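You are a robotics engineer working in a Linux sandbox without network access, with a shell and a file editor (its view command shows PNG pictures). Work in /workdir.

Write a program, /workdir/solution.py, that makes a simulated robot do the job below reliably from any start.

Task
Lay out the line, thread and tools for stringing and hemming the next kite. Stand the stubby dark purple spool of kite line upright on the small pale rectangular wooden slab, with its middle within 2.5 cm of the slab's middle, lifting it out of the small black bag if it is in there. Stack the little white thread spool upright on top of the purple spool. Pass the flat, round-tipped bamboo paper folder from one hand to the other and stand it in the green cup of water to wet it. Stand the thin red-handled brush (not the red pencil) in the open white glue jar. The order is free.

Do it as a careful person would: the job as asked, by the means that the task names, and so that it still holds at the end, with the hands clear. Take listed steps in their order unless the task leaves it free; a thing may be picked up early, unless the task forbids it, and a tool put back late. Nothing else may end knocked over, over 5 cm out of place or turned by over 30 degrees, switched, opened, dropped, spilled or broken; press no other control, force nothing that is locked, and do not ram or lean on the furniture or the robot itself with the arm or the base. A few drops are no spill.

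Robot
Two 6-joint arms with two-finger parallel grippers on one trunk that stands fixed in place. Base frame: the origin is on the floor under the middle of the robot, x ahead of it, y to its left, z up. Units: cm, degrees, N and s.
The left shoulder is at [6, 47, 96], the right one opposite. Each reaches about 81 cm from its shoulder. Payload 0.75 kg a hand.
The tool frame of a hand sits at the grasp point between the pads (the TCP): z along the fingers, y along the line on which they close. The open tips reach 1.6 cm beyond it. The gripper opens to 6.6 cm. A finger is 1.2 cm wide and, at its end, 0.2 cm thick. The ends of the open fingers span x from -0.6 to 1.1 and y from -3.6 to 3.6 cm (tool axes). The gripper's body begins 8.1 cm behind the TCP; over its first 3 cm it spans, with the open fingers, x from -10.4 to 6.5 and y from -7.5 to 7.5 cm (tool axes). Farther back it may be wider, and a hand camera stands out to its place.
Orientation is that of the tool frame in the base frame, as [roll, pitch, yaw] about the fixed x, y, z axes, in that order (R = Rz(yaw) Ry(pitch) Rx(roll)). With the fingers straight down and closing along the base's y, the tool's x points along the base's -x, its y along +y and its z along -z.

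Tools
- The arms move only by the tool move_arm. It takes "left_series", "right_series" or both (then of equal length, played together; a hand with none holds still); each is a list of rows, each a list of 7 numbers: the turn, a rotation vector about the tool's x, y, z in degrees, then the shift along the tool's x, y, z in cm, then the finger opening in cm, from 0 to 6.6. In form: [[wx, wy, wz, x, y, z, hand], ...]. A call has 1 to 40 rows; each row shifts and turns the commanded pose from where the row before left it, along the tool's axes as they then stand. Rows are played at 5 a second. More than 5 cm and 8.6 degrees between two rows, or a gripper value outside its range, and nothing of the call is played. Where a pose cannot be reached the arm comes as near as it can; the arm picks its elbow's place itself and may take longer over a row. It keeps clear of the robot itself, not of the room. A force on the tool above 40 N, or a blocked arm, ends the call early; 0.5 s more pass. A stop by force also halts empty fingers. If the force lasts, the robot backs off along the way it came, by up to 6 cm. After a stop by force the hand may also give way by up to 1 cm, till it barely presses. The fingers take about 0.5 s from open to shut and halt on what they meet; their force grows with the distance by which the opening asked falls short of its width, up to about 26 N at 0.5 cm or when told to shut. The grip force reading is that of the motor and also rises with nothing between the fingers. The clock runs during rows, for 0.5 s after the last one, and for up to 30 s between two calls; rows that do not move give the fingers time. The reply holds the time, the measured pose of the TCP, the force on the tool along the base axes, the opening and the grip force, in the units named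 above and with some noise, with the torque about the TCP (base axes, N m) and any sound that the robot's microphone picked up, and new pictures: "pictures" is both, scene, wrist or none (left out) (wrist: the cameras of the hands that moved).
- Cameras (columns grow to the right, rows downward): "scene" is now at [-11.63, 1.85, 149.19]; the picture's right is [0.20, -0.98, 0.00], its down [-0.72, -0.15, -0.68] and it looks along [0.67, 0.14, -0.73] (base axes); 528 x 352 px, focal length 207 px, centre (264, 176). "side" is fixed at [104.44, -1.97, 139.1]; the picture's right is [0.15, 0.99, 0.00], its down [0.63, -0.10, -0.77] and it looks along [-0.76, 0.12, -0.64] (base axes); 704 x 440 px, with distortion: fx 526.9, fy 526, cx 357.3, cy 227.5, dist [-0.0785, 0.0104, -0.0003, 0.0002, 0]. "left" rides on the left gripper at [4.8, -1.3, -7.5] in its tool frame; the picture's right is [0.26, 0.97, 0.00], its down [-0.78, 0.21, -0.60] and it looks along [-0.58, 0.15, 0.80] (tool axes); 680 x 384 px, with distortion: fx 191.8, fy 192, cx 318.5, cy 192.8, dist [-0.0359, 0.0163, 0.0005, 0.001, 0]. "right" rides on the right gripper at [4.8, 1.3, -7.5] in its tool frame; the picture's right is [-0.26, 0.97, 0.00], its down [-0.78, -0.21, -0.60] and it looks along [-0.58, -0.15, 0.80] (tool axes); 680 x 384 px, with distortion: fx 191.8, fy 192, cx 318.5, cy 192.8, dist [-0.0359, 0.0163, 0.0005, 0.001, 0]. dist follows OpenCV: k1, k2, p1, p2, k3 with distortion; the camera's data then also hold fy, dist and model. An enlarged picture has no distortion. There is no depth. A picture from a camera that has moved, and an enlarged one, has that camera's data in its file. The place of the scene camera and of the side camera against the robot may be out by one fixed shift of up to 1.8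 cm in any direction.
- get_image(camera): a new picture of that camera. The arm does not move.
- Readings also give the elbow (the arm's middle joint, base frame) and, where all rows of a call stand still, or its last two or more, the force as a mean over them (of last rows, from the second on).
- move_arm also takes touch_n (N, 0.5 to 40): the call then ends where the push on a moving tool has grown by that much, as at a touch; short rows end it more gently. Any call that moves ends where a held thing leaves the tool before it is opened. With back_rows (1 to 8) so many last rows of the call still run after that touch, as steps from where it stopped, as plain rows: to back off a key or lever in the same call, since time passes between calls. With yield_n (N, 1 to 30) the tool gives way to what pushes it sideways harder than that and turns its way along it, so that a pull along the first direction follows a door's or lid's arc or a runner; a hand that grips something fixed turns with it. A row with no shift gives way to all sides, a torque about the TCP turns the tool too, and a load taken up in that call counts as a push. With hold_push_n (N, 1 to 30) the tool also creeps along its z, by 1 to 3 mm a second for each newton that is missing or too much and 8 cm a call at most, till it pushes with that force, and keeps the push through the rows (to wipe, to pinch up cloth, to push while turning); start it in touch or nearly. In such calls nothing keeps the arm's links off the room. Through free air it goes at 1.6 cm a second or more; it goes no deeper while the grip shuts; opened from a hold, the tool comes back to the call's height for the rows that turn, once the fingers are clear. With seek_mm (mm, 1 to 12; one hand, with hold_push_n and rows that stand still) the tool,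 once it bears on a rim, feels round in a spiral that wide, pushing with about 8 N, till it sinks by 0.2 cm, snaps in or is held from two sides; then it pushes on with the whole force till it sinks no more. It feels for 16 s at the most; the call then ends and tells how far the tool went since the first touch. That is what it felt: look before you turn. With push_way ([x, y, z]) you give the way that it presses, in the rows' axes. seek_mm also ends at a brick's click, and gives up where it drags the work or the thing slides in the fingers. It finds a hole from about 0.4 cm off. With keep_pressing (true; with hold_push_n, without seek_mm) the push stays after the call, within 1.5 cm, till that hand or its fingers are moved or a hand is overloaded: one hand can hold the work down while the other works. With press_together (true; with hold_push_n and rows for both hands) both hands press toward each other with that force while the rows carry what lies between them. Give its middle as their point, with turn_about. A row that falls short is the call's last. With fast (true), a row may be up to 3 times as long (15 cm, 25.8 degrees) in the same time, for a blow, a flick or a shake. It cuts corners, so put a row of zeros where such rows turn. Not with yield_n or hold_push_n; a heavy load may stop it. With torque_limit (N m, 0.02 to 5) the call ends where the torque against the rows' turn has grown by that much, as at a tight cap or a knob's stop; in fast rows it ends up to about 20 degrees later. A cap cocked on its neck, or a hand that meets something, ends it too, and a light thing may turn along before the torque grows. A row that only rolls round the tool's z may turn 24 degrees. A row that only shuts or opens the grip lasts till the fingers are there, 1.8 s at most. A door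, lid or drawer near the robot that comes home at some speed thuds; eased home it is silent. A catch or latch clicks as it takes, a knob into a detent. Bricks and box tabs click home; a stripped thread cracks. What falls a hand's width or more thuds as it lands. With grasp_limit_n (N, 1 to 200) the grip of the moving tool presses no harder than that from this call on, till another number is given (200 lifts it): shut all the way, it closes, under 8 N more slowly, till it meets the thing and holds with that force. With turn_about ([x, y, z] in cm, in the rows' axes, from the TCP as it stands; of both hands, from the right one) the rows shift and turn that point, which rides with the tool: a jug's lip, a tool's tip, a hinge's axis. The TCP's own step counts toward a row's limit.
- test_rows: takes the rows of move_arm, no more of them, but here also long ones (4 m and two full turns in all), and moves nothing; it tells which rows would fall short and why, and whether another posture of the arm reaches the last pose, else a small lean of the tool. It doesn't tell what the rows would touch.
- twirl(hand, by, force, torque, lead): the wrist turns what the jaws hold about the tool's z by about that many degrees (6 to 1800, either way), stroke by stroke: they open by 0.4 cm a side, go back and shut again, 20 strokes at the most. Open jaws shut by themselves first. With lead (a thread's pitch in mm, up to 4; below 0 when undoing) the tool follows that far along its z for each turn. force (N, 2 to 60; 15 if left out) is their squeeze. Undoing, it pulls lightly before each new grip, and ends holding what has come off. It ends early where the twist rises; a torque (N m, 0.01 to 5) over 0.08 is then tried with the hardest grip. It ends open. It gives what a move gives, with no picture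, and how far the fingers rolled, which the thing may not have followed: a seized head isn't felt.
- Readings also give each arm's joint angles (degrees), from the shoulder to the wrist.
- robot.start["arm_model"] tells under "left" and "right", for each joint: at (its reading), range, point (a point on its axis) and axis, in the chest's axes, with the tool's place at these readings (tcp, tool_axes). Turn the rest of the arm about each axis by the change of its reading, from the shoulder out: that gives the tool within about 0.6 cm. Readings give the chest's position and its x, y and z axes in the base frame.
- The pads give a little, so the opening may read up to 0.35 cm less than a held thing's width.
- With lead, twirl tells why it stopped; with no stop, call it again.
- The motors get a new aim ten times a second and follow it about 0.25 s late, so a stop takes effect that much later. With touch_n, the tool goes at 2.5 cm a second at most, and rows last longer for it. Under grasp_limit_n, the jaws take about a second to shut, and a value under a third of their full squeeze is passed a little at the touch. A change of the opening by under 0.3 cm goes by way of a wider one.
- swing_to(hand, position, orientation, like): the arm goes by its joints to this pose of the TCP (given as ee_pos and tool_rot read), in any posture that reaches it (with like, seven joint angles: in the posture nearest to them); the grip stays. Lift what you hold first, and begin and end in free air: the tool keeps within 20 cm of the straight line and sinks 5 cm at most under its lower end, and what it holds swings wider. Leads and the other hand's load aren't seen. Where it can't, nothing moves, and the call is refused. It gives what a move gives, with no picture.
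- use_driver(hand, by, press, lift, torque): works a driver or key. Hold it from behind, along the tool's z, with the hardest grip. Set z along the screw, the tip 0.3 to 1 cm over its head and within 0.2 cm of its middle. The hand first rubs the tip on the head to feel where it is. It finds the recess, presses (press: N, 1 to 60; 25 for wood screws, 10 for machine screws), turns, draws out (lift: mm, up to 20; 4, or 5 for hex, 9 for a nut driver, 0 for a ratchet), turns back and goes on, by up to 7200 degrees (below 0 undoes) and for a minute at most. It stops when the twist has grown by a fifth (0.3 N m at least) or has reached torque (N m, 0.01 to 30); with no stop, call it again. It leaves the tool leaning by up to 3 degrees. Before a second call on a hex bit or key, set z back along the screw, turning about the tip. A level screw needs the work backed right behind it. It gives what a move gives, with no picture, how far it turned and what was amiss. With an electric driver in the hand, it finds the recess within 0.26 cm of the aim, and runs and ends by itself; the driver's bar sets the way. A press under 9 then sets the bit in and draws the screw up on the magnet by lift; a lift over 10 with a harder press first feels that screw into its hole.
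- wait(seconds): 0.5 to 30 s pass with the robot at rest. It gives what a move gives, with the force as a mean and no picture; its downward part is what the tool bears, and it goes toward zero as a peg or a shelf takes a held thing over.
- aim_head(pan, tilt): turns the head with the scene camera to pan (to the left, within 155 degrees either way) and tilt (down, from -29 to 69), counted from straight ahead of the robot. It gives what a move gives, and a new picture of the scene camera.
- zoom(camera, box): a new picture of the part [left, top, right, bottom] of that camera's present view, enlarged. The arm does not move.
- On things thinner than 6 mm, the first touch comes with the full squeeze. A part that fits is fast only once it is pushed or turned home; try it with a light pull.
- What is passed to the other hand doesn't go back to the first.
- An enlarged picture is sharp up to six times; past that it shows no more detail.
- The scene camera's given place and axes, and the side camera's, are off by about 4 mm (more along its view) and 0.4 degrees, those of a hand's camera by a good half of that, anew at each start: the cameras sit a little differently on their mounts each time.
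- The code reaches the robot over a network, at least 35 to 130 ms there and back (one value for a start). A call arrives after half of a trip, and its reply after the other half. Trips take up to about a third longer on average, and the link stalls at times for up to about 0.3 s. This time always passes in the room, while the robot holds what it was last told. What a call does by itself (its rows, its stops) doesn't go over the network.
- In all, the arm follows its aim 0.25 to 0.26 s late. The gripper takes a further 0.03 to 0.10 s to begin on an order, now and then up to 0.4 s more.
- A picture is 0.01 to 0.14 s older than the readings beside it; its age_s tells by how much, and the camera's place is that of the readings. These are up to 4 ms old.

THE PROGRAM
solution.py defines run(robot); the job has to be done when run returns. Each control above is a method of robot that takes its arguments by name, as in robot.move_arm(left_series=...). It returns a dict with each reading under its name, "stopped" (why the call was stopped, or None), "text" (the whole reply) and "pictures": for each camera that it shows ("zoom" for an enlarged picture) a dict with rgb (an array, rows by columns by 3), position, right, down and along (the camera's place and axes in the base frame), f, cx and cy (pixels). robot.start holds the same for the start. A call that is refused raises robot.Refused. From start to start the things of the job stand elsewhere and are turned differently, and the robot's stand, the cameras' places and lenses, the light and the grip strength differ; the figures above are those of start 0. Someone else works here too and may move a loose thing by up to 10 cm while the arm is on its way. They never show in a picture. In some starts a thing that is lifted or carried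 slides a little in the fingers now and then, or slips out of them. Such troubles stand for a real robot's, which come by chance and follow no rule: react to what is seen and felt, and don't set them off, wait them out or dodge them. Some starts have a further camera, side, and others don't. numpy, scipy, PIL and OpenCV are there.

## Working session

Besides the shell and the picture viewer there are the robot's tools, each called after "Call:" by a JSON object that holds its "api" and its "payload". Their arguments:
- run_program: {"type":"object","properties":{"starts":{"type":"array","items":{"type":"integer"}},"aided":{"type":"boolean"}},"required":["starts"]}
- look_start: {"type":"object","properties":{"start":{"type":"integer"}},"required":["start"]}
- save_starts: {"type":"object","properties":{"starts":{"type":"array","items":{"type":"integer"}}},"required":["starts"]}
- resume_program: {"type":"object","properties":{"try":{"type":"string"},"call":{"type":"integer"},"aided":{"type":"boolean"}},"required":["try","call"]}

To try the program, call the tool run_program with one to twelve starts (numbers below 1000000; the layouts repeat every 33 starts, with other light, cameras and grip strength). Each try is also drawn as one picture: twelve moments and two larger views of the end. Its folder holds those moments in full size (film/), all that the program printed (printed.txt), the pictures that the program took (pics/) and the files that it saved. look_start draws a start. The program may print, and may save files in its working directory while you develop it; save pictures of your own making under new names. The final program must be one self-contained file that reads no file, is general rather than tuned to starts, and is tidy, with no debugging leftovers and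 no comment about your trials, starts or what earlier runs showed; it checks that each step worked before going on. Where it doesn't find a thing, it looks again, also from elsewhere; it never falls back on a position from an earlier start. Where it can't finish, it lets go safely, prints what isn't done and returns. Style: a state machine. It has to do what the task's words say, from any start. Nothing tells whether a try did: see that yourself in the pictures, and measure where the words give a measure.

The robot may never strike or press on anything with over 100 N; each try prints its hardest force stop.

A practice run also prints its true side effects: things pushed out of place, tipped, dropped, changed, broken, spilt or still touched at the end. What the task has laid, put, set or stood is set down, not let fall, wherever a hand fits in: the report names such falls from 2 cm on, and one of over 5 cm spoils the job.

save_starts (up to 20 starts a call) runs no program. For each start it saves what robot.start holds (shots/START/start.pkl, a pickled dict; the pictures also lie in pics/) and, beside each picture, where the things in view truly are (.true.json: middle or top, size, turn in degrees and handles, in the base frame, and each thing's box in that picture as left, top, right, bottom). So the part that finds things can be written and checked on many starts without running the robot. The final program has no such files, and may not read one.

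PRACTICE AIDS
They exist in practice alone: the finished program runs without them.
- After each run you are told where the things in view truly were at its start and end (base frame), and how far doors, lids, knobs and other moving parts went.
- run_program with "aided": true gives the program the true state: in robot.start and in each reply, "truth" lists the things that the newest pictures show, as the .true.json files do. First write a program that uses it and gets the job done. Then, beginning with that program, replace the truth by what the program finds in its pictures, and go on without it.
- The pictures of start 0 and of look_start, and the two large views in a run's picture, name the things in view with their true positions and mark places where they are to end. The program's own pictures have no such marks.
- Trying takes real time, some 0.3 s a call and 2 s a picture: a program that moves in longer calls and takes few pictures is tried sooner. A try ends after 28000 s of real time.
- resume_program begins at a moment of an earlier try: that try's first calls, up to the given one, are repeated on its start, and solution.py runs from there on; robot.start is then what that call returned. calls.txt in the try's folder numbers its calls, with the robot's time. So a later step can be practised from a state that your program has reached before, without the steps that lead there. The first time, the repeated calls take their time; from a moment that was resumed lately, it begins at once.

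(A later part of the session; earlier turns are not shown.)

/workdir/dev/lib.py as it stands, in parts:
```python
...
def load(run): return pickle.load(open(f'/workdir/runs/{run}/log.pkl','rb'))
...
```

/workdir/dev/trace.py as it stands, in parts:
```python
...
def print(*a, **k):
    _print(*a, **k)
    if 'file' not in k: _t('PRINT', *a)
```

View /tmp/m428b.png

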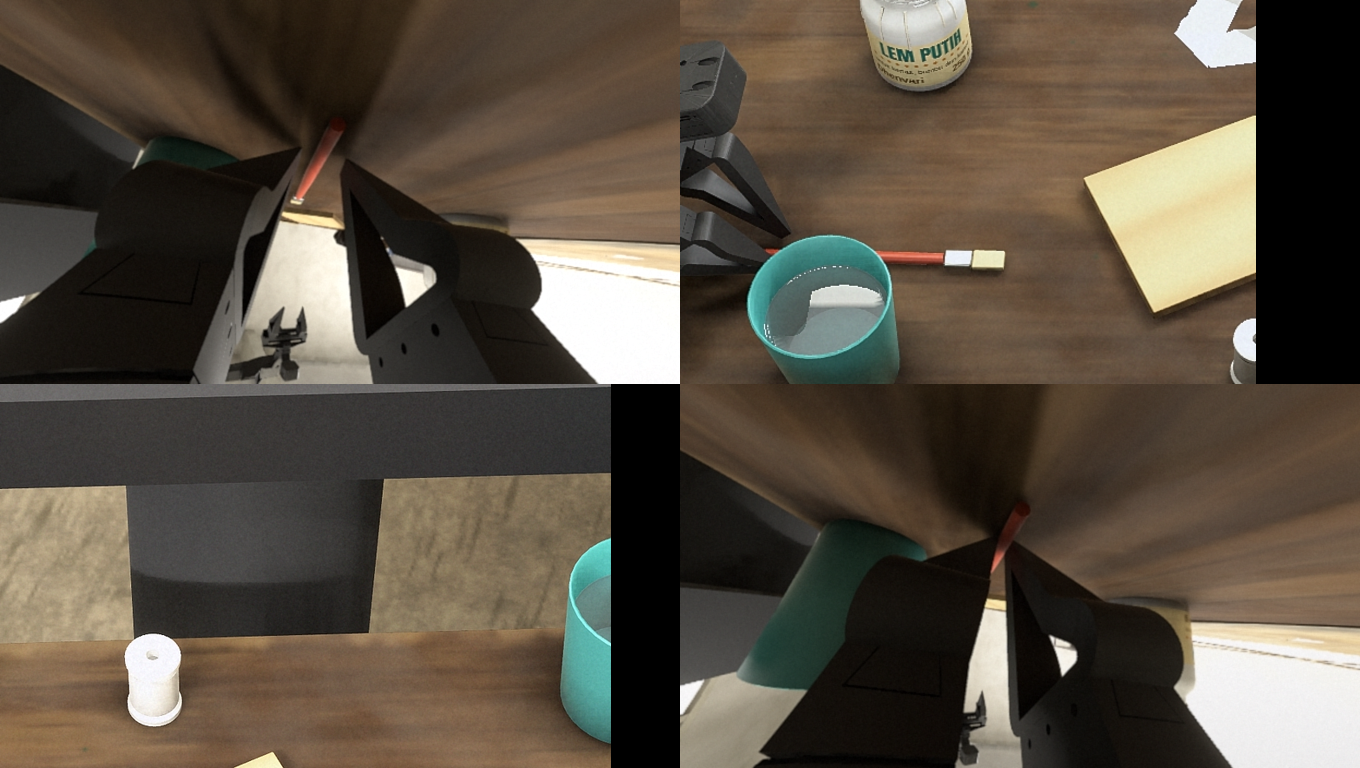

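Call:
{"api": "run_program", "payload": {"starts": [429,430,431,432,433,434,435,436,437,438,439], "aided": false}}

```text
start 429: the program ran to its end; ended at 265 s after 189 calls; force stops 0; side effects: none; picture: runs/034_start429/film.png
truly, at the start (base frame, cm): line spool middle [58.4, -15.4, 73.8], turned -19.0 degrees; dye sample board middle [48.3, 2.1, 72.2], turned 12.0 degrees; thread spool middle [33.9, -7.1, 73.9], turned 176.0 degrees; bamboo paper folder middle [42.7, -18.9, 72.1], turned -135.0 degrees; rinse cup middle [43.4, 23.3, 76.1], turned 117.0 degrees; glue brush middle [33.6, 12.5, 72.1], turned -102.0 degrees; glue jar middle [57.7, 26.7, 76.4], turned 142.0 degrees; paper offcut middle [58.5, -10.8, 72.0], its own corners [[54.9, -9.4, 71.8], [56.0, -12.0, 71.8], [59.4, -12.3, 72.1], [61.8, -9.5, 71.8]], 100% lying open; small open bag middle [60.5, -17.8, 73.4]; paper offcut middle [59.0, -3.7, 72.0], its own corners [[56.8, 0.2, 71.8], [57.8, -5.0, 72.2], [60.7, -8.0, 71.8], [59.9, 2.4, 71.8]], 100% lying open; paper offcut middle [62.3, -8.5, 72.0], its own corners [[60.2, -7.7, 71.9], [60.7, -8.7, 71.9], [64.5, -10.0, 71.8], [63.1, -7.8, 71.8]], 100% lying open; paper offcut middle [62.2, -0.3, 71.9], its own corners [[60.0, 2.7, 71.8], [56.9, 0.4, 71.8], [65.8, -3.6, 71.8], [65.5, -0.3, 71.8]], 100% lying open; paper offcut middle [65.2, 3.0, 71.9], its own corners [[63.2, 4.3, 72.3], [63.5, 0.6, 71.9], [66.7, -0.5, 71.8], [66.8, 5.4, 71.8]], 100% lying open; paper offcut middle [64.7, -6.4, 72.0], its own corners [[64.2, -3.9, 71.8], [63.3, -8.0, 71.8], [65.8, -7.3, 72.0], [65.9, -5.3, 71.8]], 100% lying open
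truly, at the end (base frame, cm): line spool middle [48.0, 1.9, 74.7], turned -22.0 degrees; dye sample board middle [48.3, 2.1, 72.2], turned 12.0 degrees; thread spool middle [47.9, 2.0, 78.8], turned -174.0 degrees; bamboo paper folder middle [43.4, 25.0, 79.3], turned -96.0 degrees; rinse cup middle [43.4, 23.3, 76.1], turned 117.0 degrees; glue brush middle [57.9, 24.8, 80.6], turned 104.0 degrees; glue jar middle [57.7, 26.7, 76.4], turned 142.0 degrees; small open bag middle [59.3, -18.1, 73.4]; paper offcut middle [58.5, -10.8, 72.0], its own corners [[54.9, -9.4, 71.8], [56.0, -12.0, 71.8], [59.4, -12.3, 72.1], [61.8, -9.4, 71.8]], 100% lying open
All done.

start 430: the program ran to its end; ended at 233 s after 148 calls; force stops 0; side effects: none; picture: runs/034_start430/film.png
truly, at the start (base frame, cm): line spool middle [47.6, -22.8, 73.8], turned -9.0 degrees; dye sample board middle [35.1, -2.1, 72.2], turned 101.0 degrees; thread spool middle [31.8, -15.2, 73.9], turned 3.0 degrees; bamboo paper folder middle [38.3, -24.0, 72.1], turned 113.0 degrees; rinse cup middle [37.1, 28.7, 76.1], turned -123.0 degrees; glue brush middle [31.1, 11.3, 72.1], turned 158.0 degrees; glue jar middle [53.4, 25.9, 76.4], turned -65.0 degrees; paper offcut middle [53.5, -15.8, 72.0], its own corners [[49.9, -14.4, 71.8], [51.0, -17.0, 71.8], [54.4, -17.3, 72.1], [56.8, -14.5, 71.8]], 100% lying open; paper offcut middle [54.0, -8.7, 72.0], its own corners [[51.8, -4.8, 71.8], [52.8, -10.0, 72.2], [55.7, -13.0, 71.8], [54.9, -2.6, 71.8]], 100% lying open; paper offcut middle [57.2, -5.3, 71.9], its own corners [[55.0, -2.3, 71.8], [51.9, -4.6, 71.8], [60.8, -8.6, 71.8], [60.5, -5.3, 71.8]], 100% lying open; small open bag middle [55.5, -22.8,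 73.4]; paper offcut middle [60.2, -2.0, 71.9], its own corners [[58.2, -0.7, 72.3], [58.5, -4.4, 71.9], [61.7, -5.5, 71.8], [61.8, 0.4, 71.8]], 100% lying open; paper offcut middle [57.3, -13.5, 72.0], its own corners [[55.2, -12.7, 71.9], [55.7, -13.7, 71.9], [59.5, -15.0, 71.8], [58.1, -12.8, 71.8]], 100% lying open
truly, at the end (base frame, cm): line spool middle [35.2, -2.0, 74.7], turned 55.0 degrees; dye sample board middle [35.1, -2.1, 72.2], turned 101.0 degrees; thread spool middle [35.3, -2.1, 78.8], turned -77.0 degrees; bamboo paper folder middle [38.7, 29.6, 78.7], turned -152.0 degrees; rinse cup middle [37.1, 28.7, 76.1], turned -123.0 degrees; glue brush middle [53.5, 24.0, 80.6], turned 99.0 degrees; glue jar middle [53.4, 25.9, 76.4], turned -65.0 degrees; small open bag middle [55.5, -22.8, 73.4]; paper offcut middle [53.5, -15.8, 72.0], its own corners [[49.9, -14.4, 71.8], [51.0, -17.0, 71.8], [54.4, -17.3, 72.1], [56.8, -14.5, 71.8]], 100% lying open; paper offcut middle [57.3, -13.5, 72.0], its own corners [[55.2, -12.7, 71.9], [55.7, -13.7, 71.9], [59.5, -15.0, 71.8], [58.1, -12.8, 71.8]], 100% lying open; paper offcut middle [59.7, -11.4, 72.0], its own corners [[59.2, -8.9, 71.8], [58.3, -13.0, 71.8], [60.8, -12.3, 72.0], [60.9, -10.3, 71.8]], 100% lying open; paper offcut middle [54.0, -8.7, 72.0], its own corners [[51.8, -4.8, 71.8], [52.8, -10.0, 72.2], [55.7, -13.0, 71.8], [54.9, -2.6, 71.8]], 100% lying open; paper strip middle [73.3, -30.0, 72.0], its own corners [[64.8, -28.2, 72.0], [65.1, -30.7, 72.0], [82.0, -31.1, 72.0], [81.3, -29.0, 72.0]], 100% lying open; paper offcut middle [57.2, -5.3, 71.9], its own corners [[55.0, -2.3, 71.8], [51.9, -4.6, 71.8], [60.8, -8.6, 71.8], [60.5, -5.3, 71.8]], 100% lying open
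All done.

start 431: the program ran to its end; ended at 228 s after 150 calls; force stops 0; side effects: none; picture: runs/034_start431/film.png
truly, at the start (base frame, cm): line spool middle [57.5, -20.0, 73.8], turned -80.0 degrees; dye sample board middle [41.8, -4.4, 72.2], turned 179.0 degrees; thread spool middle [31.9, 2.9, 73.9], turned 161.0 degrees; bamboo paper folder middle [42.2, -23.0, 72.1], turned -116.0 degrees; rinse cup middle [39.4, 27.7, 76.1], turned -119.0 degrees; glue brush middle [49.7, 8.5, 72.1], turned -17.0 degrees; glue jar middle [50.9, 26.1, 76.4], turned -173.0 degrees; paper offcut middle [53.5, -15.8, 72.0], its own corners [[49.9, -14.4, 71.8], [51.0, -17.0, 71.8], [54.4, -17.3, 72.1], [56.8, -14.5, 71.8]], 100% lying open; small open bag middle [55.5, -22.8, 73.4]; paper offcut middle [54.0, -8.7, 72.0], its own corners [[51.8, -4.8, 71.8], [52.8, -10.0, 72.2], [55.7, -13.0, 71.8], [54.9, -2.6, 71.8]], 100% lying open
truly, at the end (base frame, cm): line spool middle [42.1, -4.4, 74.7], turned -35.0 degrees; dye sample board middle [41.8, -4.4, 72.2], turned 179.0 degrees; thread spool middle [41.9, -4.3, 78.8], turned -137.0 degrees; bamboo paper folder middle [39.2, 26.0, 79.3], turned 85.0 degrees; rinse cup middle [39.4, 27.7, 76.1], turned -119.0 degrees; glue brush middle [51.0, 24.2, 80.6], turned 93.0 degrees; glue jar middle [50.9, 26.1, 76.4], turned -173.0 degrees; small open bag middle [55.6, -22.7, 73.4]; paper offcut middle [53.5, -15.8, 72.0], its own corners [[49.9, -14.4, 71.8], [51.0, -17.0, 71.8], [54.4, -17.3, 72.1], [56.8, -14.5, 71.8]], 100% lying open; paper offcut middle [57.3, -13.5, 72.0], its own corners [[55.2, -12.7, 71.9], [55.7, -13.7, 71.9], [59.5, -15.0, 71.8], [58.1, -12.8, 71.8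]], 100% lying open; paper offcut middle [59.7, -11.4, 72.0], its own corners [[59.2, -8.9, 71.8], [58.3, -13.0, 71.8], [60.8, -12.3, 72.0], [60.9, -10.3, 71.8]], 100% lying open; paper offcut middle [54.0, -8.7, 72.0], its own corners [[51.8, -4.8, 71.8], [52.8, -10.0, 72.2], [55.7, -13.0, 71.8], [54.9, -2.6, 71.8]], 100% lying open; paper strip middle [73.3, -30.0, 72.0], its own corners [[64.8, -28.2, 72.0], [65.1, -30.7, 72.0], [82.0, -31.1, 72.0], [81.3, -29.0, 72.0]], 100% lying open; paper offcut middle [57.2, -5.3, 71.9], its own corners [[55.0, -2.3, 71.8], [51.9, -4.6, 71.8], [60.8, -8.6, 71.8], [60.5, -5.3, 71.8]], 100% lying open
All done.

start 432: the program ran to its end; ended at 212 s after 145 calls; force stops 0; side effects: none; picture: runs/034_start432/film.png
truly, at the start (base frame, cm): line spool middle [49.2, -30.5, 73.8], turned 149.0 degrees; dye sample board middle [46.7, -9.9, 72.2], turned -158.0 degrees; thread spool middle [32.1, -13.9, 73.9], turned 67.0 degrees; bamboo paper folder middle [40.5, -28.3, 72.1], turned -77.0 degrees; rinse cup middle [44.3, 20.3, 76.1], turned 48.0 degrees; glue brush middle [38.2, 3.1, 72.1], turned -180.0 degrees; glue jar middle [55.8, 15.3, 76.4], turned 38.0 degrees; small open bag middle [60.5, -27.8, 73.4]; paper offcut middle [58.5, -20.8, 72.0], its own corners [[54.9, -19.4, 71.8], [56.0, -22.0, 71.8], [59.4, -22.3, 72.1], [61.8, -19.5, 71.8]], 100% lying open; paper offcut middle [62.3, -18.5, 72.0], its own corners [[60.2, -17.7, 71.9], [60.7, -18.7, 71.9], [64.5, -20.0, 71.8], [63.1, -17.8, 71.8]], 100% lying open; paper offcut middle [59.0, -13.7, 72.0], its own corners [[56.8, -9.8, 71.8], [57.8, -15.0, 72.2], [60.7, -18.0, 71.8], [59.9, -7.6, 71.8]], 100% lying open; paper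 offcut middle [64.7, -16.4, 72.0], its own corners [[64.2, -13.9, 71.8], [63.3, -18.0, 71.8], [65.8, -17.3, 72.0], [65.9, -15.3, 71.8]], 100% lying open; paper offcut middle [62.2, -10.3, 71.9], its own corners [[60.0, -7.3, 71.8], [56.9, -9.6, 71.8], [65.8, -13.6, 71.8], [65.5, -10.3, 71.8]], 100% lying open
truly, at the end (base frame, cm): line spool middle [46.5, -9.9, 74.7], turned 62.0 degrees; dye sample board middle [46.7, -9.9, 72.2], turned -158.0 degrees; thread spool middle [46.3, -10.0, 78.8], turned -145.0 degrees; bamboo paper folder middle [44.2, 22.1, 78.6], turned -88.0 degrees; rinse cup middle [44.3, 20.3, 76.1], turned 48.0 degrees; glue brush middle [56.2, 13.5, 80.6], turned 97.0 degrees; glue jar middle [55.8, 15.3, 76.4], turned 38.0 degrees; small open bag middle [60.5, -27.8, 73.4]; paper offcut middle [58.5, -20.8, 72.0], its own corners [[54.9, -19.4, 71.8], [56.0, -22.0, 71.8], [59.4, -22.3, 72.1], [61.8, -19.5, 71.8]], 100% lying open; paper offcut middle [62.3, -18.5, 72.0], its own corners [[60.2, -17.7, 71.9], [60.7, -18.7, 71.9], [64.5, -20.0, 71.8], [63.1, -17.8, 71.8]], 100% lying open; paper offcut middle [59.0, -13.7, 72.0], its own corners [[56.8, -9.8, 71.8], [57.8, -15.0, 72.2], [60.7, -18.0, 71.8], [59.9, -7.6, 71.8]], 100% lying open; paper offcut middle [64.7, -16.4, 72.0], its own corners [[64.2, -13.9, 71.8], [63.3, -18.0, 71.8], [65.8, -17.3, 72.0], [65.9, -15.3, 71.8]], 100% lying open; paper offcut middle [62.2, -10.3, 71.9], its own corners [[60.0, -7.3, 71.8], [56.9, -9.6, 71.8], [65.8, -13.6, 71.8], [65.5, -10.3, 71.8]], 100% lying open
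All done.

start 433: the program ran to its end; ended at 223 s after 145 calls; force stops 0; side effects: none; picture: runs/034_start433/film.png
truly, at the start (base frame, cm): line spool middle [49.7, -28.9, 73.8], turned -5.0 degrees; dye sample board middle [38.4, -6.1, 72.2], turned 4.0 degrees; thread spool middle [25.5, -2.8, 73.9], turned -103.0 degrees; bamboo paper folder middle [37.0, -26.1, 72.1], turned 26.0 degrees; rinse cup middle [36.1, 32.6, 76.1], turned 75.0 degrees; glue brush middle [41.5, 6.9, 72.1], turned 176.0 degrees; glue jar middle [50.6, 17.6, 76.4], turned 22.0 degrees; paper offcut middle [53.5, -15.8, 72.0], its own corners [[49.9, -14.4, 71.8], [51.0, -17.0, 71.8], [54.4, -17.3, 72.1], [56.8, -14.5, 71.8]], 100% lying open; small open bag middle [55.7, -22.7, 73.4]; paper offcut middle [54.0, -8.7, 72.0], its own corners [[51.8, -4.8, 71.8], [52.8, -10.0, 72.2], [55.7, -13.0, 71.8], [54.9, -2.6, 71.8]], 100% lying open; paper offcut middle [57.3, -13.5, 72.0], its own corners [[55.2, -12.7, 71.9], [55.7, -13.7, 71.9], [59.5, -15.0, 71.8], [58.1, -12.8, 71.8]], 100% lying open
truly, at the end (base frame, cm): line spool middle [38.2, -6.1, 74.7], turned -136.0 degrees; dye sample board middle [38.4, -6.1, 72.2], turned 4.0 degrees; thread spool middle [38.3, -6.2, 78.8], turned -178.0 degrees; bamboo paper folder middle [37.7, 33.6, 78.8], turned -149.0 degrees; rinse cup middle [36.1, 32.6, 76.1], turned 75.0 degrees; glue brush middle [50.1, 15.7, 80.6], turned 70.0 degrees; glue jar middle [50.6, 17.6, 76.4], turned 22.0 degrees; small open bag middle [55.7, -22.7, 73.4]; paper offcut middle [53.5, -15.8, 72.0], its own corners [[49.9, -14.4, 71.8], [51.0, -17.0, 71.8], [54.4, -17.3, 72.1], [56.8, -14.5, 71.8]], 100% lying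 open; paper offcut middle [57.3, -13.5, 72.0], its own corners [[55.2, -12.7, 71.9], [55.7, -13.7, 71.9], [59.5, -15.0, 71.8], [58.1, -12.8, 71.8]], 100% lying open; paper offcut middle [54.0, -8.7, 72.0], its own corners [[51.8, -4.8, 71.8], [52.8, -10.0, 72.2], [55.7, -13.0, 71.8], [54.9, -2.6, 71.8]], 100% lying open; paper offcut middle [59.7, -11.4, 72.0], its own corners [[59.2, -8.9, 71.8], [58.3, -13.0, 71.8], [60.8, -12.3, 72.0], [60.9, -10.3, 71.8]], 100% lying open; paper strip middle [73.3, -30.0, 72.0], its own corners [[64.8, -28.2, 72.0], [65.1, -30.7, 72.0], [82.0, -31.1, 72.0], [81.3, -29.0, 72.0]], 100% lying open
All done.

start 434: the program ran to its end; ended at 228 s after 148 calls; force stops 0; side effects: none; picture: runs/034_start434/film.png
truly, at the start (base frame, cm): line spool middle [43.7, -21.0, 73.8], turned 94.0 degrees; dye sample board middle [41.0, 0.0, 72.2], turned 175.0 degrees; thread spool middle [30.2, -11.9, 73.9], turned 165.0 degrees; bamboo paper folder middle [36.4, -17.7, 72.1], turned -99.0 degrees; rinse cup middle [38.8, 34.0, 76.1], turned 5.0 degrees; glue brush middle [30.0, 22.8, 72.1], turned 75.0 degrees; glue jar middle [50.6, 27.1, 76.4], turned -143.0 degrees
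truly, at the end (base frame, cm): line spool middle [40.8, -0.2, 74.7], turned -3.0 degrees; dye sample board middle [41.0, 0.0, 72.2], turned 175.0 degrees; thread spool middle [40.8, -0.2, 78.8], turned 12.0 degrees; bamboo paper folder middle [40.6, 34.4, 78.6], turned -168.0 degrees; rinse cup middle [38.8, 34.0, 76.1], turned 5.0 degrees; glue brush middle [49.9, 25.4, 80.6], turned 64.0 degrees; glue jar middle [50.6, 27.1, 76.4], turned -143.0 degrees; small open bag middle [55.5, -17.8, 73.4]; paper offcut middle [53.5, -10.8, 72.0], its own corners [[49.9, -9.4, 71.8], [51.0, -12.0, 71.8], [54.4, -12.3, 72.1], [56.8, -9.5, 71.8]], 100% lying open; paper offcut middle [57.3, -8.5, 72.0], its own corners [[55.2, -7.7, 71.9], [55.7, -8.7, 71.9], [59.5, -10.0, 71.8], [58.1, -7.8, 71.8]], 100% lying open; paper strip middle [73.3, -25.0, 72.0], its own corners [[64.8, -23.2, 72.0], [65.1, -25.7, 72.0], [82.0, -26.1, 72.0], [81.3, -24.0, 72.0]], 100% lying open
All done.

start 435: the program ran to its end; ended at 213 s after 151 calls; force stops 0; side effects: none; picture: runs/034_start435/film.png
truly, at the start (base frame, cm): line spool middle [57.5, -30.2, 73.8], turned -149.0 degrees; dye sample board middle [45.0, -7.1, 72.2], turned 140.0 degrees; thread spool middle [31.6, -16.6, 73.9], turned -9.0 degrees; bamboo paper folder middle [43.6, -26.8, 72.1], turned 156.0 degrees; rinse cup middle [38.8, 28.8, 76.1], turned -107.0 degrees; glue brush middle [41.8, 15.8, 72.1], turned -41.0 degrees; glue jar middle [65.3, 17.8, 76.4], turned -117.0 degrees
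truly, at the end (base frame, cm): line spool middle [44.9, -7.0, 74.7], turned -109.0 degrees; dye sample board middle [45.0, -7.1, 72.2], turned 140.0 degrees; thread spool middle [44.8, -7.2, 78.8], turned 177.0 degrees; bamboo paper folder middle [40.4, 29.6, 78.6], turned -153.0 degrees; rinse cup middle [38.8, 28.8, 76.1], turned -107.0 degrees; glue brush middle [66.1, 16.1, 80.5], turned 113.0 degrees; glue jar middle [65.3, 17.8, 76.4], turned -117.0 degrees; small open bag middle [60.1, -28.2, 73.4]; paper offcut middle [58.5, -20.8, 72.0], its own corners [[54.9, -19.4, 71.8], [56.0, -22.0, 71.8], [59.4, -22.3, 72.1], [61.8, -19.5, 71.8]], 100% lying open; paper offcut middle [62.3, -18.5, 72.0], its own corners [[60.2, -17.7, 71.9], [60.7, -18.7, 71.9], [64.5, -20.0, 71.8], [63.1, -17.8, 71.8]], 100% lying open; paper offcut middle [59.0, -13.7, 72.0], its own corners [[56.8, -9.8, 71.8], [57.8, -15.0, 72.2], [60.7, -18.0, 71.8], [59.9, -7.6, 71.8]], 100% lying open; paper offcut middle [64.7, -16.4, 72.0], its own corners [[64.2, -13.9, 71.8], [63.3, -18.0, 71.8], [65.8, -17.3, 72.0], [65.9, -15.3, 71.8]], 100% lying open; paper offcut middle [62.2, -10.3, 71.9], its own corners [[60.0, -7.3, 71.8], [56.9, -9.6, 71.8], [65.8, -13.6, 71.8], [65.5, -10.3, 71.8]], 100% lying open
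All done.

start 436: the program ran to its end; ended at 272 s after 187 calls; force stops 0; side effects: none; picture: runs/034_start436/film.png
truly, at the start (base frame, cm): line spool middle [67.5, -16.2, 73.9], turned 174.0 degrees; dye sample board middle [52.0, -3.4, 72.2], turned -135.0 degrees; thread spool middle [37.2, -10.6, 73.9], turned 56.0 degrees; bamboo paper folder middle [39.9, -26.8, 72.1], turned 162.0 degrees; rinse cup middle [48.5, 33.4, 76.1], turned 165.0 degrees; glue brush middle [49.1, 9.1, 72.1], turned -178.0 degrees; glue jar middle [67.0, 20.5, 76.4], turned 75.0 degrees
truly, at the end (base frame, cm): line spool middle [52.1, -3.5, 74.7], turned -103.0 degrees; dye sample board middle [52.0, -3.4, 72.2], turned -135.0 degrees; thread spool middle [52.0, -3.4, 78.8], turned 10.0 degrees; bamboo paper folder middle [48.7, 35.0, 79.3], turned -97.0 degrees; rinse cup middle [48.5, 33.4, 76.1], turned 165.0 degrees; glue brush middle [67.9, 19.4, 79.9], turned 122.0 degrees; glue jar middle [67.0, 20.5, 76.4], turned 75.0 degrees; small open bag middle [67.2, -14.9, 73.5]; paper offcut middle [64.7, -11.6, 72.2], its own corners [[60.9, -11.5, 73.0], [62.9, -9.6, 73.0], [66.1, -10.6, 72.0], [67.2, -14.1, 71.8]], 100% lying open
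All done.

start 437: the program ran to its end; ended at 241 s after 172 calls; force stops 0; side effects: none; picture: runs/034_start437/film.png
truly, at the start (base frame, cm): line spool middle [55.5, -20.7, 73.8], turned 158.0 degrees; dye sample board middle [41.5, -3.3, 72.2], turned -125.0 degrees; thread spool middle [26.2, 6.3, 73.9], turned -38.0 degrees; bamboo paper folder middle [33.8, -21.8, 72.1], turned 72.0 degrees; rinse cup middle [40.9, 26.8, 76.1], turned 36.0 degrees; glue brush middle [37.1, 14.8, 72.1], turned 155.0 degrees; glue jar middle [55.6, 18.7, 76.4], turned -177.0 degrees; paper offcut middle [53.5, -15.8, 72.0], its own corners [[49.9, -14.4, 71.8], [51.0, -17.0, 71.8], [54.4, -17.3, 72.1], [56.8, -14.5, 71.8]], 100% lying open; small open bag middle [55.5, -22.8, 73.4]; paper offcut middle [54.0, -8.7, 72.0], its own corners [[51.8, -4.8, 71.8], [52.8, -10.0, 72.2], [55.7, -13.0, 71.8], [54.9, -2.6, 71.8]], 100% lying open; paper offcut middle [57.3, -13.5, 72.0], its own corners [[55.2, -12.7, 71.9], [55.7, -13.7, 71.9], [59.5, -14.9, 71.8], [58.1, -12.8, 71.8]], 100% lying open; paper offcut middle [60.2, -2.0, 71.9], its own corners [[58.2, -0.7, 72.3], [58.5, -4.4, 71.9], [61.7, -5.5, 71.8], [61.8, 0.5, 71.8]], 100% lying open; paper offcut middle [57.2, -5.3, 71.9], its own corners [[55.0, -2.3, 71.8], [51.9, -4.5, 71.8], [60.8, -8.6, 71.8], [60.5, -5.3, 71.8]], 100% lying open; paper offcut middle [59.7, -11.4, 72.0], its own corners [[59.2, -8.9, 71.8], [58.3, -13.0, 71.8], [60.8, -12.3, 72.0], [60.9, -10.3, 71.8]], 100% lying open
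truly, at the end (base frame, cm): line spool middle [41.5, -3.4, 74.7], turned 145.0 degrees; dye sample board middle [41.5, -3.3, 72.2], turned -125.0 degrees; thread spool middle [41.4, -3.4, 78.8], turned 69.0 degrees; bamboo paper folder middle [41.8, 28.2, 79.2], turned -121.0 degrees; rinse cup middle [40.9, 26.8, 76.1], turned 36.0 degrees; glue brush middle [55.8, 16.9, 80.6], turned 98.0 degrees; glue jar middle [55.6, 18.7, 76.4], turned -177.0 degrees; small open bag middle [55.5, -22.8, 73.4]; paper offcut middle [53.5, -15.8, 72.0], its own corners [[49.9, -14.4, 71.8], [51.0, -17.0, 71.8], [54.4, -17.3, 72.1], [56.8, -14.5, 71.8]], 100% lying open; paper offcut middle [57.3, -13.5, 72.0], its own corners [[55.2, -12.7, 71.9], [55.7, -13.7, 71.9], [59.5, -14.9, 71.8], [58.1, -12.8, 71.8]], 100% lying open; paper offcut middle [59.7, -11.4, 72.0], its own corners [[59.2, -8.9, 71.8], [58.3, -13.0, 71.8], [60.8, -12.3, 72.0], [60.9, -10.3, 71.8]], 100% lying open; paper offcut middle [54.0, -8.7, 72.0], its own corners [[51.8, -4.8, 71.8], [52.8, -10.0, 72.2], [55.7, -13.0, 71.8], [54.9, -2.6, 71.8]], 100% lying open; paper strip middle [73.3, -30.0, 72.0], its own corners [[64.8, -28.2, 72.0], [65.1, -30.7, 72.0], [82.0, -31.1, 72.0], [81.3, -29.0, 72.0]], 100% lying open
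Setback: the right arm fell short: stopped in row 6 (right hand): the held thing left the tool; the commanded pose is now the measured one
All done.

start 438: the program ran to its end; ended at 278 s after 191 calls; force stops 0; side effects: none; picture: runs/034_start438/film.png
truly, at the start (base frame, cm): line spool middle [57.5, -20.1, 73.8], turned -34.0 degrees; dye sample board middle [40.6, -5.2, 72.2], turned 16.0 degrees; thread spool middle [27.9, -3.5, 73.9], turned -84.0 degrees; bamboo paper folder middle [38.0, -22.5, 72.1], turned 20.0 degrees; rinse cup middle [48.5, 31.4, 76.1], turned -34.0 degrees; glue brush middle [33.1, 12.7, 72.1], turned -13.0 degrees; glue jar middle [54.2, 18.0, 76.4], turned -118.0 degrees; small open bag middle [55.6, -18.1, 73.5]; paper offcut middle [53.5, -10.8, 72.0], its own corners [[49.9, -9.4, 71.8], [51.0, -12.0, 71.8], [54.4, -12.3, 72.1], [56.8, -9.5, 71.8]], 100% lying open; paper offcut middle [57.3, -8.5, 72.0], its own corners [[55.2, -7.7, 71.9], [55.7, -8.7, 71.9], [59.5, -10.0, 71.8], [58.1, -7.8, 71.8]], 100% lying open; paper offcut middle [54.0, -3.7, 72.0], its own corners [[51.8, 0.2, 71.8], [52.8, -5.0, 72.2], [55.7, -8.0, 71.8], [54.9, 2.4, 71.8]], 100% lying open; paper offcut middle [59.7, -6.4, 72.0], its own corners [[59.2, -3.9, 71.8], [58.3, -8.0, 71.8], [60.8, -7.3, 72.0], [60.9, -5.3, 71.8]], 100% lying open; paper offcut middle [57.2, -0.3, 71.9], its own corners [[55.0, 2.7, 71.8], [51.9, 0.4, 71.8], [60.8, -3.6, 71.8], [60.5, -0.3, 71.8]], 100% lying open; paper offcut middle [60.2, 3.0, 71.9], its own corners [[58.2, 4.3, 72.3], [58.5, 0.6, 71.9], [61.7, -0.5, 71.8], [61.8, 5.4, 71.8]], 100% lying open
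truly, at the end (base frame, cm): line spool middle [40.8, -5.2, 74.7], turned 49.0 degrees; dye sample board middle [40.6, -5.2, 72.2], turned 16.0 degrees; thread spool middle [40.7, -5.4, 78.8], turned 176.0 degrees; bamboo paper folder middle [49.4, 33.0, 78.7], turned -118.0 degrees; rinse cup middle [48.5, 31.4, 76.1], turned -34.0 degrees; glue brush middle [53.9, 16.1, 80.6], turned 91.0 degrees; glue jar middle [54.2, 18.0, 76.4], turned -118.0 degrees; small open bag middle [57.9, -18.9, 73.4]; paper offcut middle [53.5, -10.8, 72.0], its own corners [[49.9, -9.4, 71.8], [51.0, -12.0, 71.8], [54.4, -12.3, 72.1], [56.8, -9.5, 71.8]], 100% lying open; paper offcut middle [57.3, -8.5, 72.0], its own corners [[55.2, -7.7, 71.9], [55.7, -8.7, 71.9], [59.5, -10.0, 71.8], [58.1, -7.8, 71.8]], 100% lying open; paper strip middle [73.3, -25.0, 72.0], its own corners [[64.8, -23.2, 72.0], [65.1, -25.7, 72.0], [82.0, -26.1, 72.0], [81.3, -24.0, 72.0]], 100% lying open
All done.

start 439: the program ran to its end; ended at 269 s after 166 calls; force stops 0; side effects: none; picture: runs/034_start439/film.png
truly, at the start (base frame, cm): line spool middle [47.0, -22.6, 73.8], turned 80.0 degrees; dye sample board middle [40.7, -4.7, 72.2], turned 80.0 degrees; thread spool middle [26.4, -5.6, 73.9], turned 169.0 degrees; bamboo paper folder middle [37.1, -28.4, 72.1], turned 179.0 degrees; rinse cup middle [44.3, 18.3, 76.1], turned 13.0 degrees; glue brush middle [28.0, 15.3, 72.1], turned -116.0 degrees; glue jar middle [52.5, 7.6, 76.4], turned -16.0 degrees; paper offcut middle [54.0, -8.7, 72.0], its own corners [[51.8, -4.8, 71.8], [52.8, -10.0, 72.2], [55.7, -13.0, 71.8], [54.9, -2.6, 71.8]], 100% lying open; paper offcut middle [57.2, -5.3, 71.9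], its own corners [[55.0, -2.3, 71.8], [51.9, -4.5, 71.8], [60.8, -8.6, 71.8], [60.5, -5.3, 71.8]], 100% lying open; paper offcut middle [60.2, -2.0, 71.9], its own corners [[58.2, -0.7, 72.3], [58.5, -4.4, 71.9], [61.7, -5.5, 71.8], [61.8, 0.5, 71.8]], 100% lying open; small open bag middle [53.0, -23.3, 73.7]; paper offcut middle [53.5, -15.8, 72.0], its own corners [[49.9, -14.4, 71.8], [51.0, -17.0, 71.8], [54.4, -17.3, 72.1], [56.8, -14.5, 71.8]], 100% lying open; paper offcut middle [57.3, -13.5, 72.0], its own corners [[55.2, -12.7, 71.9], [55.7, -13.7, 71.9], [59.5, -14.9, 71.8], [58.1, -12.8, 71.8]], 100% lying open
truly, at the end (base frame, cm): line spool middle [40.7, -4.4, 74.7], turned 3.0 degrees; dye sample board middle [40.7, -4.7, 72.2], turned 80.0 degrees; thread spool middle [40.8, -4.4, 78.8], turned 73.0 degrees; bamboo paper folder middle [44.2, 20.0, 79.2], turned -87.0 degrees; rinse cup middle [44.3, 18.3, 76.1], turned 13.0 degrees; glue brush middle [51.0, 6.4, 80.6], turned 36.0 degrees; glue jar middle [52.5, 7.6, 76.4], turned -16.0 degrees; small open bag middle [54.8, -24.0, 73.7]; paper offcut middle [55.0, -16.7, 72.0], its own corners [[51.2, -17.3, 71.8], [53.4, -18.9, 71.8], [56.5, -17.5, 72.1], [57.2, -13.9, 71.8]], 100% lying open; paper offcut middle [57.3, -13.5, 72.0], its own corners [[55.2, -12.7, 71.9], [55.7, -13.7, 71.9], [59.5, -14.9, 71.8], [58.1, -12.8, 71.8]], 100% lying open; paper offcut middle [59.7, -11.4, 72.0], its own corners [[59.2, -8.9, 71.8], [58.3, -13.0, 71.8], [60.8, -12.3, 72.0], [60.9, -10.3, 71.8]], 100% lying open; paper offcut middle [53.8, -8.6, 72.0], its own corners [[51.7, -4.6, 71.8], [52.6, -9.9, 72.2], [55.5, -12.9, 71.8], [54.7, -2.5, 71.8]], 100% lying open; paper strip middle [73.3, -30.0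, 72.0], its own corners [[64.8, -28.2, 72.0], [65.1, -30.7, 72.0], [82.0, -31.1, 72.0], [81.3, -29.0, 72.0]], 100% lying open
All done.
```

```bash
cd /workdir && python - <<'EOF'
from PIL import Image
import glob, json, numpy as np
def crop(run, files, P):
    best=None
    for f in files:
        j=json.load(open(f[:-4]+'.json')); im=Image.open(f).convert('RGB')
        d=np.array(P)-j['position']; z=d@j['along']; u=j['cx']+j['f']*(d@j['right'])/z; v=j['cy']+j['f']*(d@j['down'])/z
        if best is None: best=Image.new('RGB',(320,240))
        best.paste(im,(int(160-u),int(120-v)))
    return best.resize((640,480),Image.LANCZOS)
W=Image.new('RGB',(1280,960))
for r,(run,P) in enumerate((('034_start436',(65,-13,72)),('034_start439',(53,-19,72)))):
    z=sorted(glob.glob(f'runs/{run}/pics/*_zoom.png'))
    W.paste(crop(run,z[:4],P),(0,r*480)); W.paste(crop(run,z[-4:],P),(640,r*480))
W.save('/tmp/off.png')
a=np.array([[49.9,-14.4],[51.0,-17.0],[54.4,-17.3],[56.8,-14.5]]);b=np.array([[51.2,-17.3],[53.4,-18.9],[56.5,-17.5],[57.2,-13.9]])
a-=a.mean(0);b-=b.mean(0);print('439 offcut turned',np.degrees(np.arctan2((a[:,0]*b[:,1]-a[:,1]*b[:,0]).sum(),(a*b).sum())))
EOF
```

```text
439 offcut turned 30.058914191023906
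```

View /tmp/off.png

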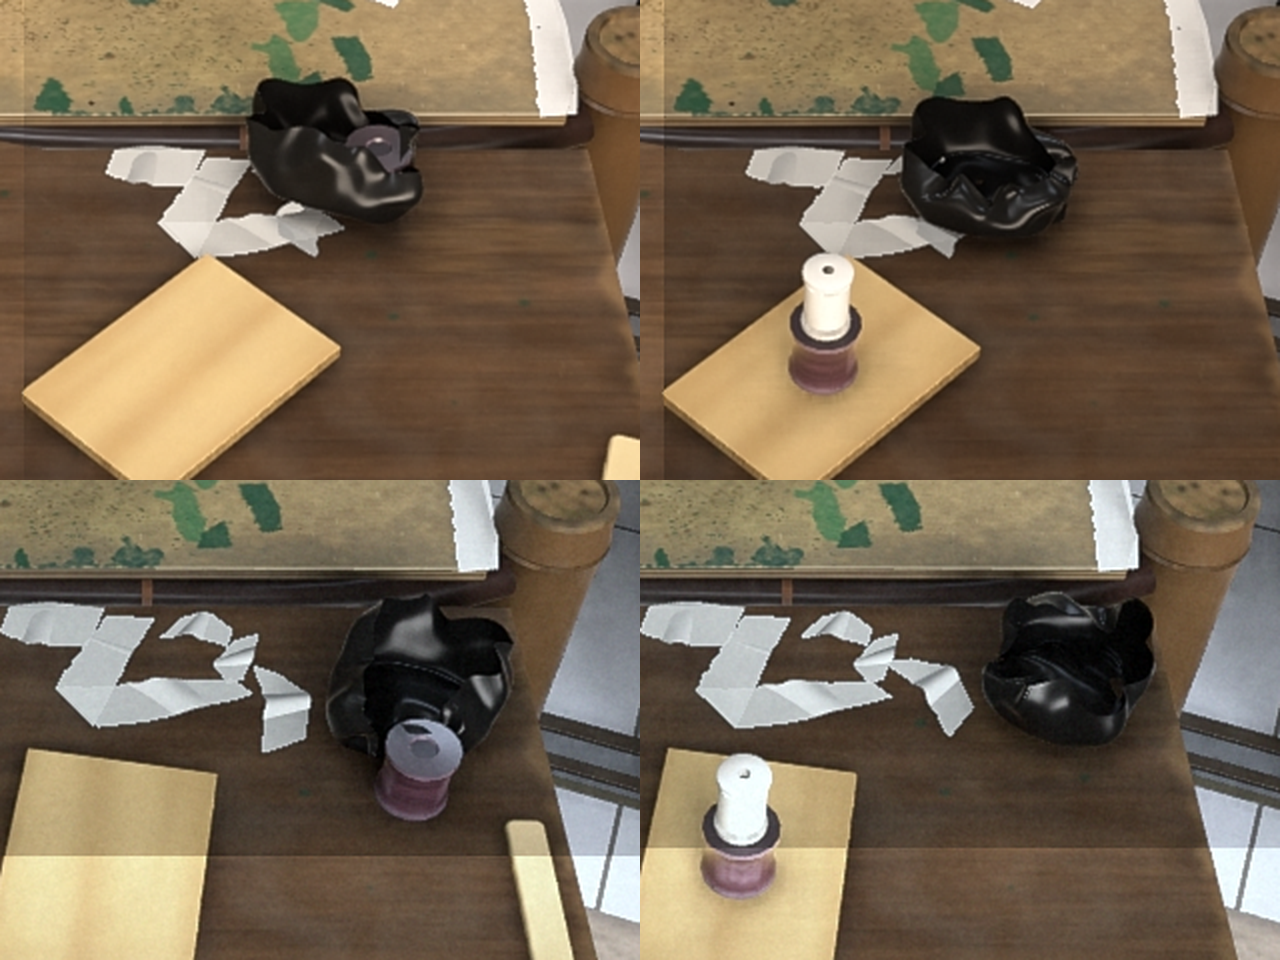

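View /workdir/runs/034_start437/film.png

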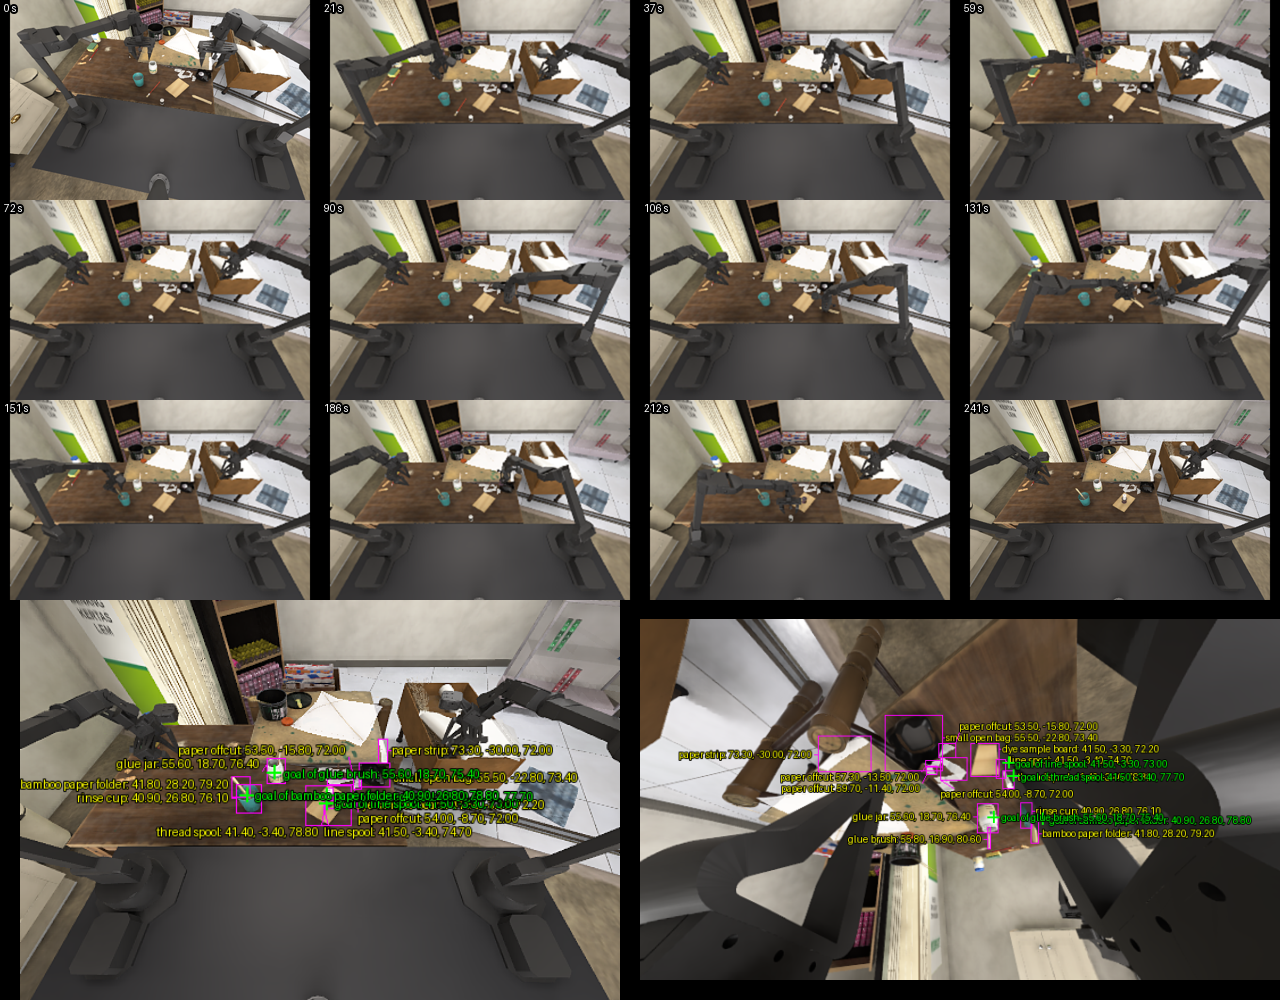

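```bash
cd /workdir && python - <<'EOF'
from PIL import Image, ImageDraw
import glob, json, numpy as np
P=(51,-20,73); out=[]
for f in sorted(glob.glob('runs/034_start439/pics/*_zoom.png')):
    n=int(f.split('/')[-1][:3])
    if n<95: continue
    j=json.load(open(f[:-4]+'.json')); im=Image.open(f).convert('RGB')
    d=np.array(P)-j['position']; z=d@j['along']; u=j['cx']+j['f']*(d@j['right'])/z; v=j['cy']+j['f']*(d@j['down'])/z
    if 40<u<im.width-40 and 40<v<im.height-30:
        c=im.crop((int(u-160),int(v-140),int(u+160),int(v+100))); ImageDraw.Draw(c).text((3,3),str(n),fill='yellow'); out.append(c)
W=Image.new('RGB',(1280,240*((min(len(out),12)+3)//4)))
for i,c in enumerate(out[:12]): W.paste(c,((i%4)*320,(i//4)*240))
W.save('/tmp/seq439.png'); print(len(out))
EOF
awk '$1>88{printf "%s:%s:%s ", $1,$2,substr($4,1,4)}' runs/034_start439/calls.txt
```

```text
10
89:152.8:get_ 90:153.0:zoom 91:155.9:move 92:158.4:move 93:160.6:move 94:163.2:move 95:163.2:get_ 96:163.5:get_ 97:163.8:zoom 98:163.9:zoom 99:164.0:zoom 100:164.1:zoom 101:173.5:move 102:173.6:get_ 103:173.8:zoom 104:175.5:move 105:175.6:get_ 106:175.9:zoom 107:177.8:move 108:179.4:move 109:185.2:move 110:187.0:move 111:195.6:move 112:197.4:move 113:197.4:get_ 114:197.6:zoom 115:199.7:move 116:199.8:get_ 117:200.1:zoom 118:201.9:move 119:203.3:move 120:205.5:move 121:209.7:move 122:209.8:get_ 123:209.9:get_ 124:210.2:zoom 125:210.2:zoom 126:210.3:zoom 127:210.4:zoom 128:215.9:move 129:215.9:get_ 130:216.2:zoom 131:217.9:move 132:218.0:get_ 133:219.6:zoom 134:221.8:move 135:223.3:move 136:224.7:move 137:225.9:move 138:227.7:move 139:232.5:move 140:232.6:get_ 141:232.8:zoom 142:235.0:move 143:235.0:get_ 144:235.3:zoom 145:237.0:move 146:238.3:move 147:240.5:move 148:246.5:move 149:246.6:get_ 150:246.8:get_ 151:247.2:zoom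 152:247.3:zoom 153:247.4:zoom 154:247.5:zoom 155:253.5:move 156:253.6:get_ 157:256.9:move 158:262.9:move 159:265.7:move 160:268.5:move 161:268.6:get_ 162:268.8:get_ 163:269.0:zoom 164:269.1:zoom 165:269.2:zoom 166:269.3:zoom 
```

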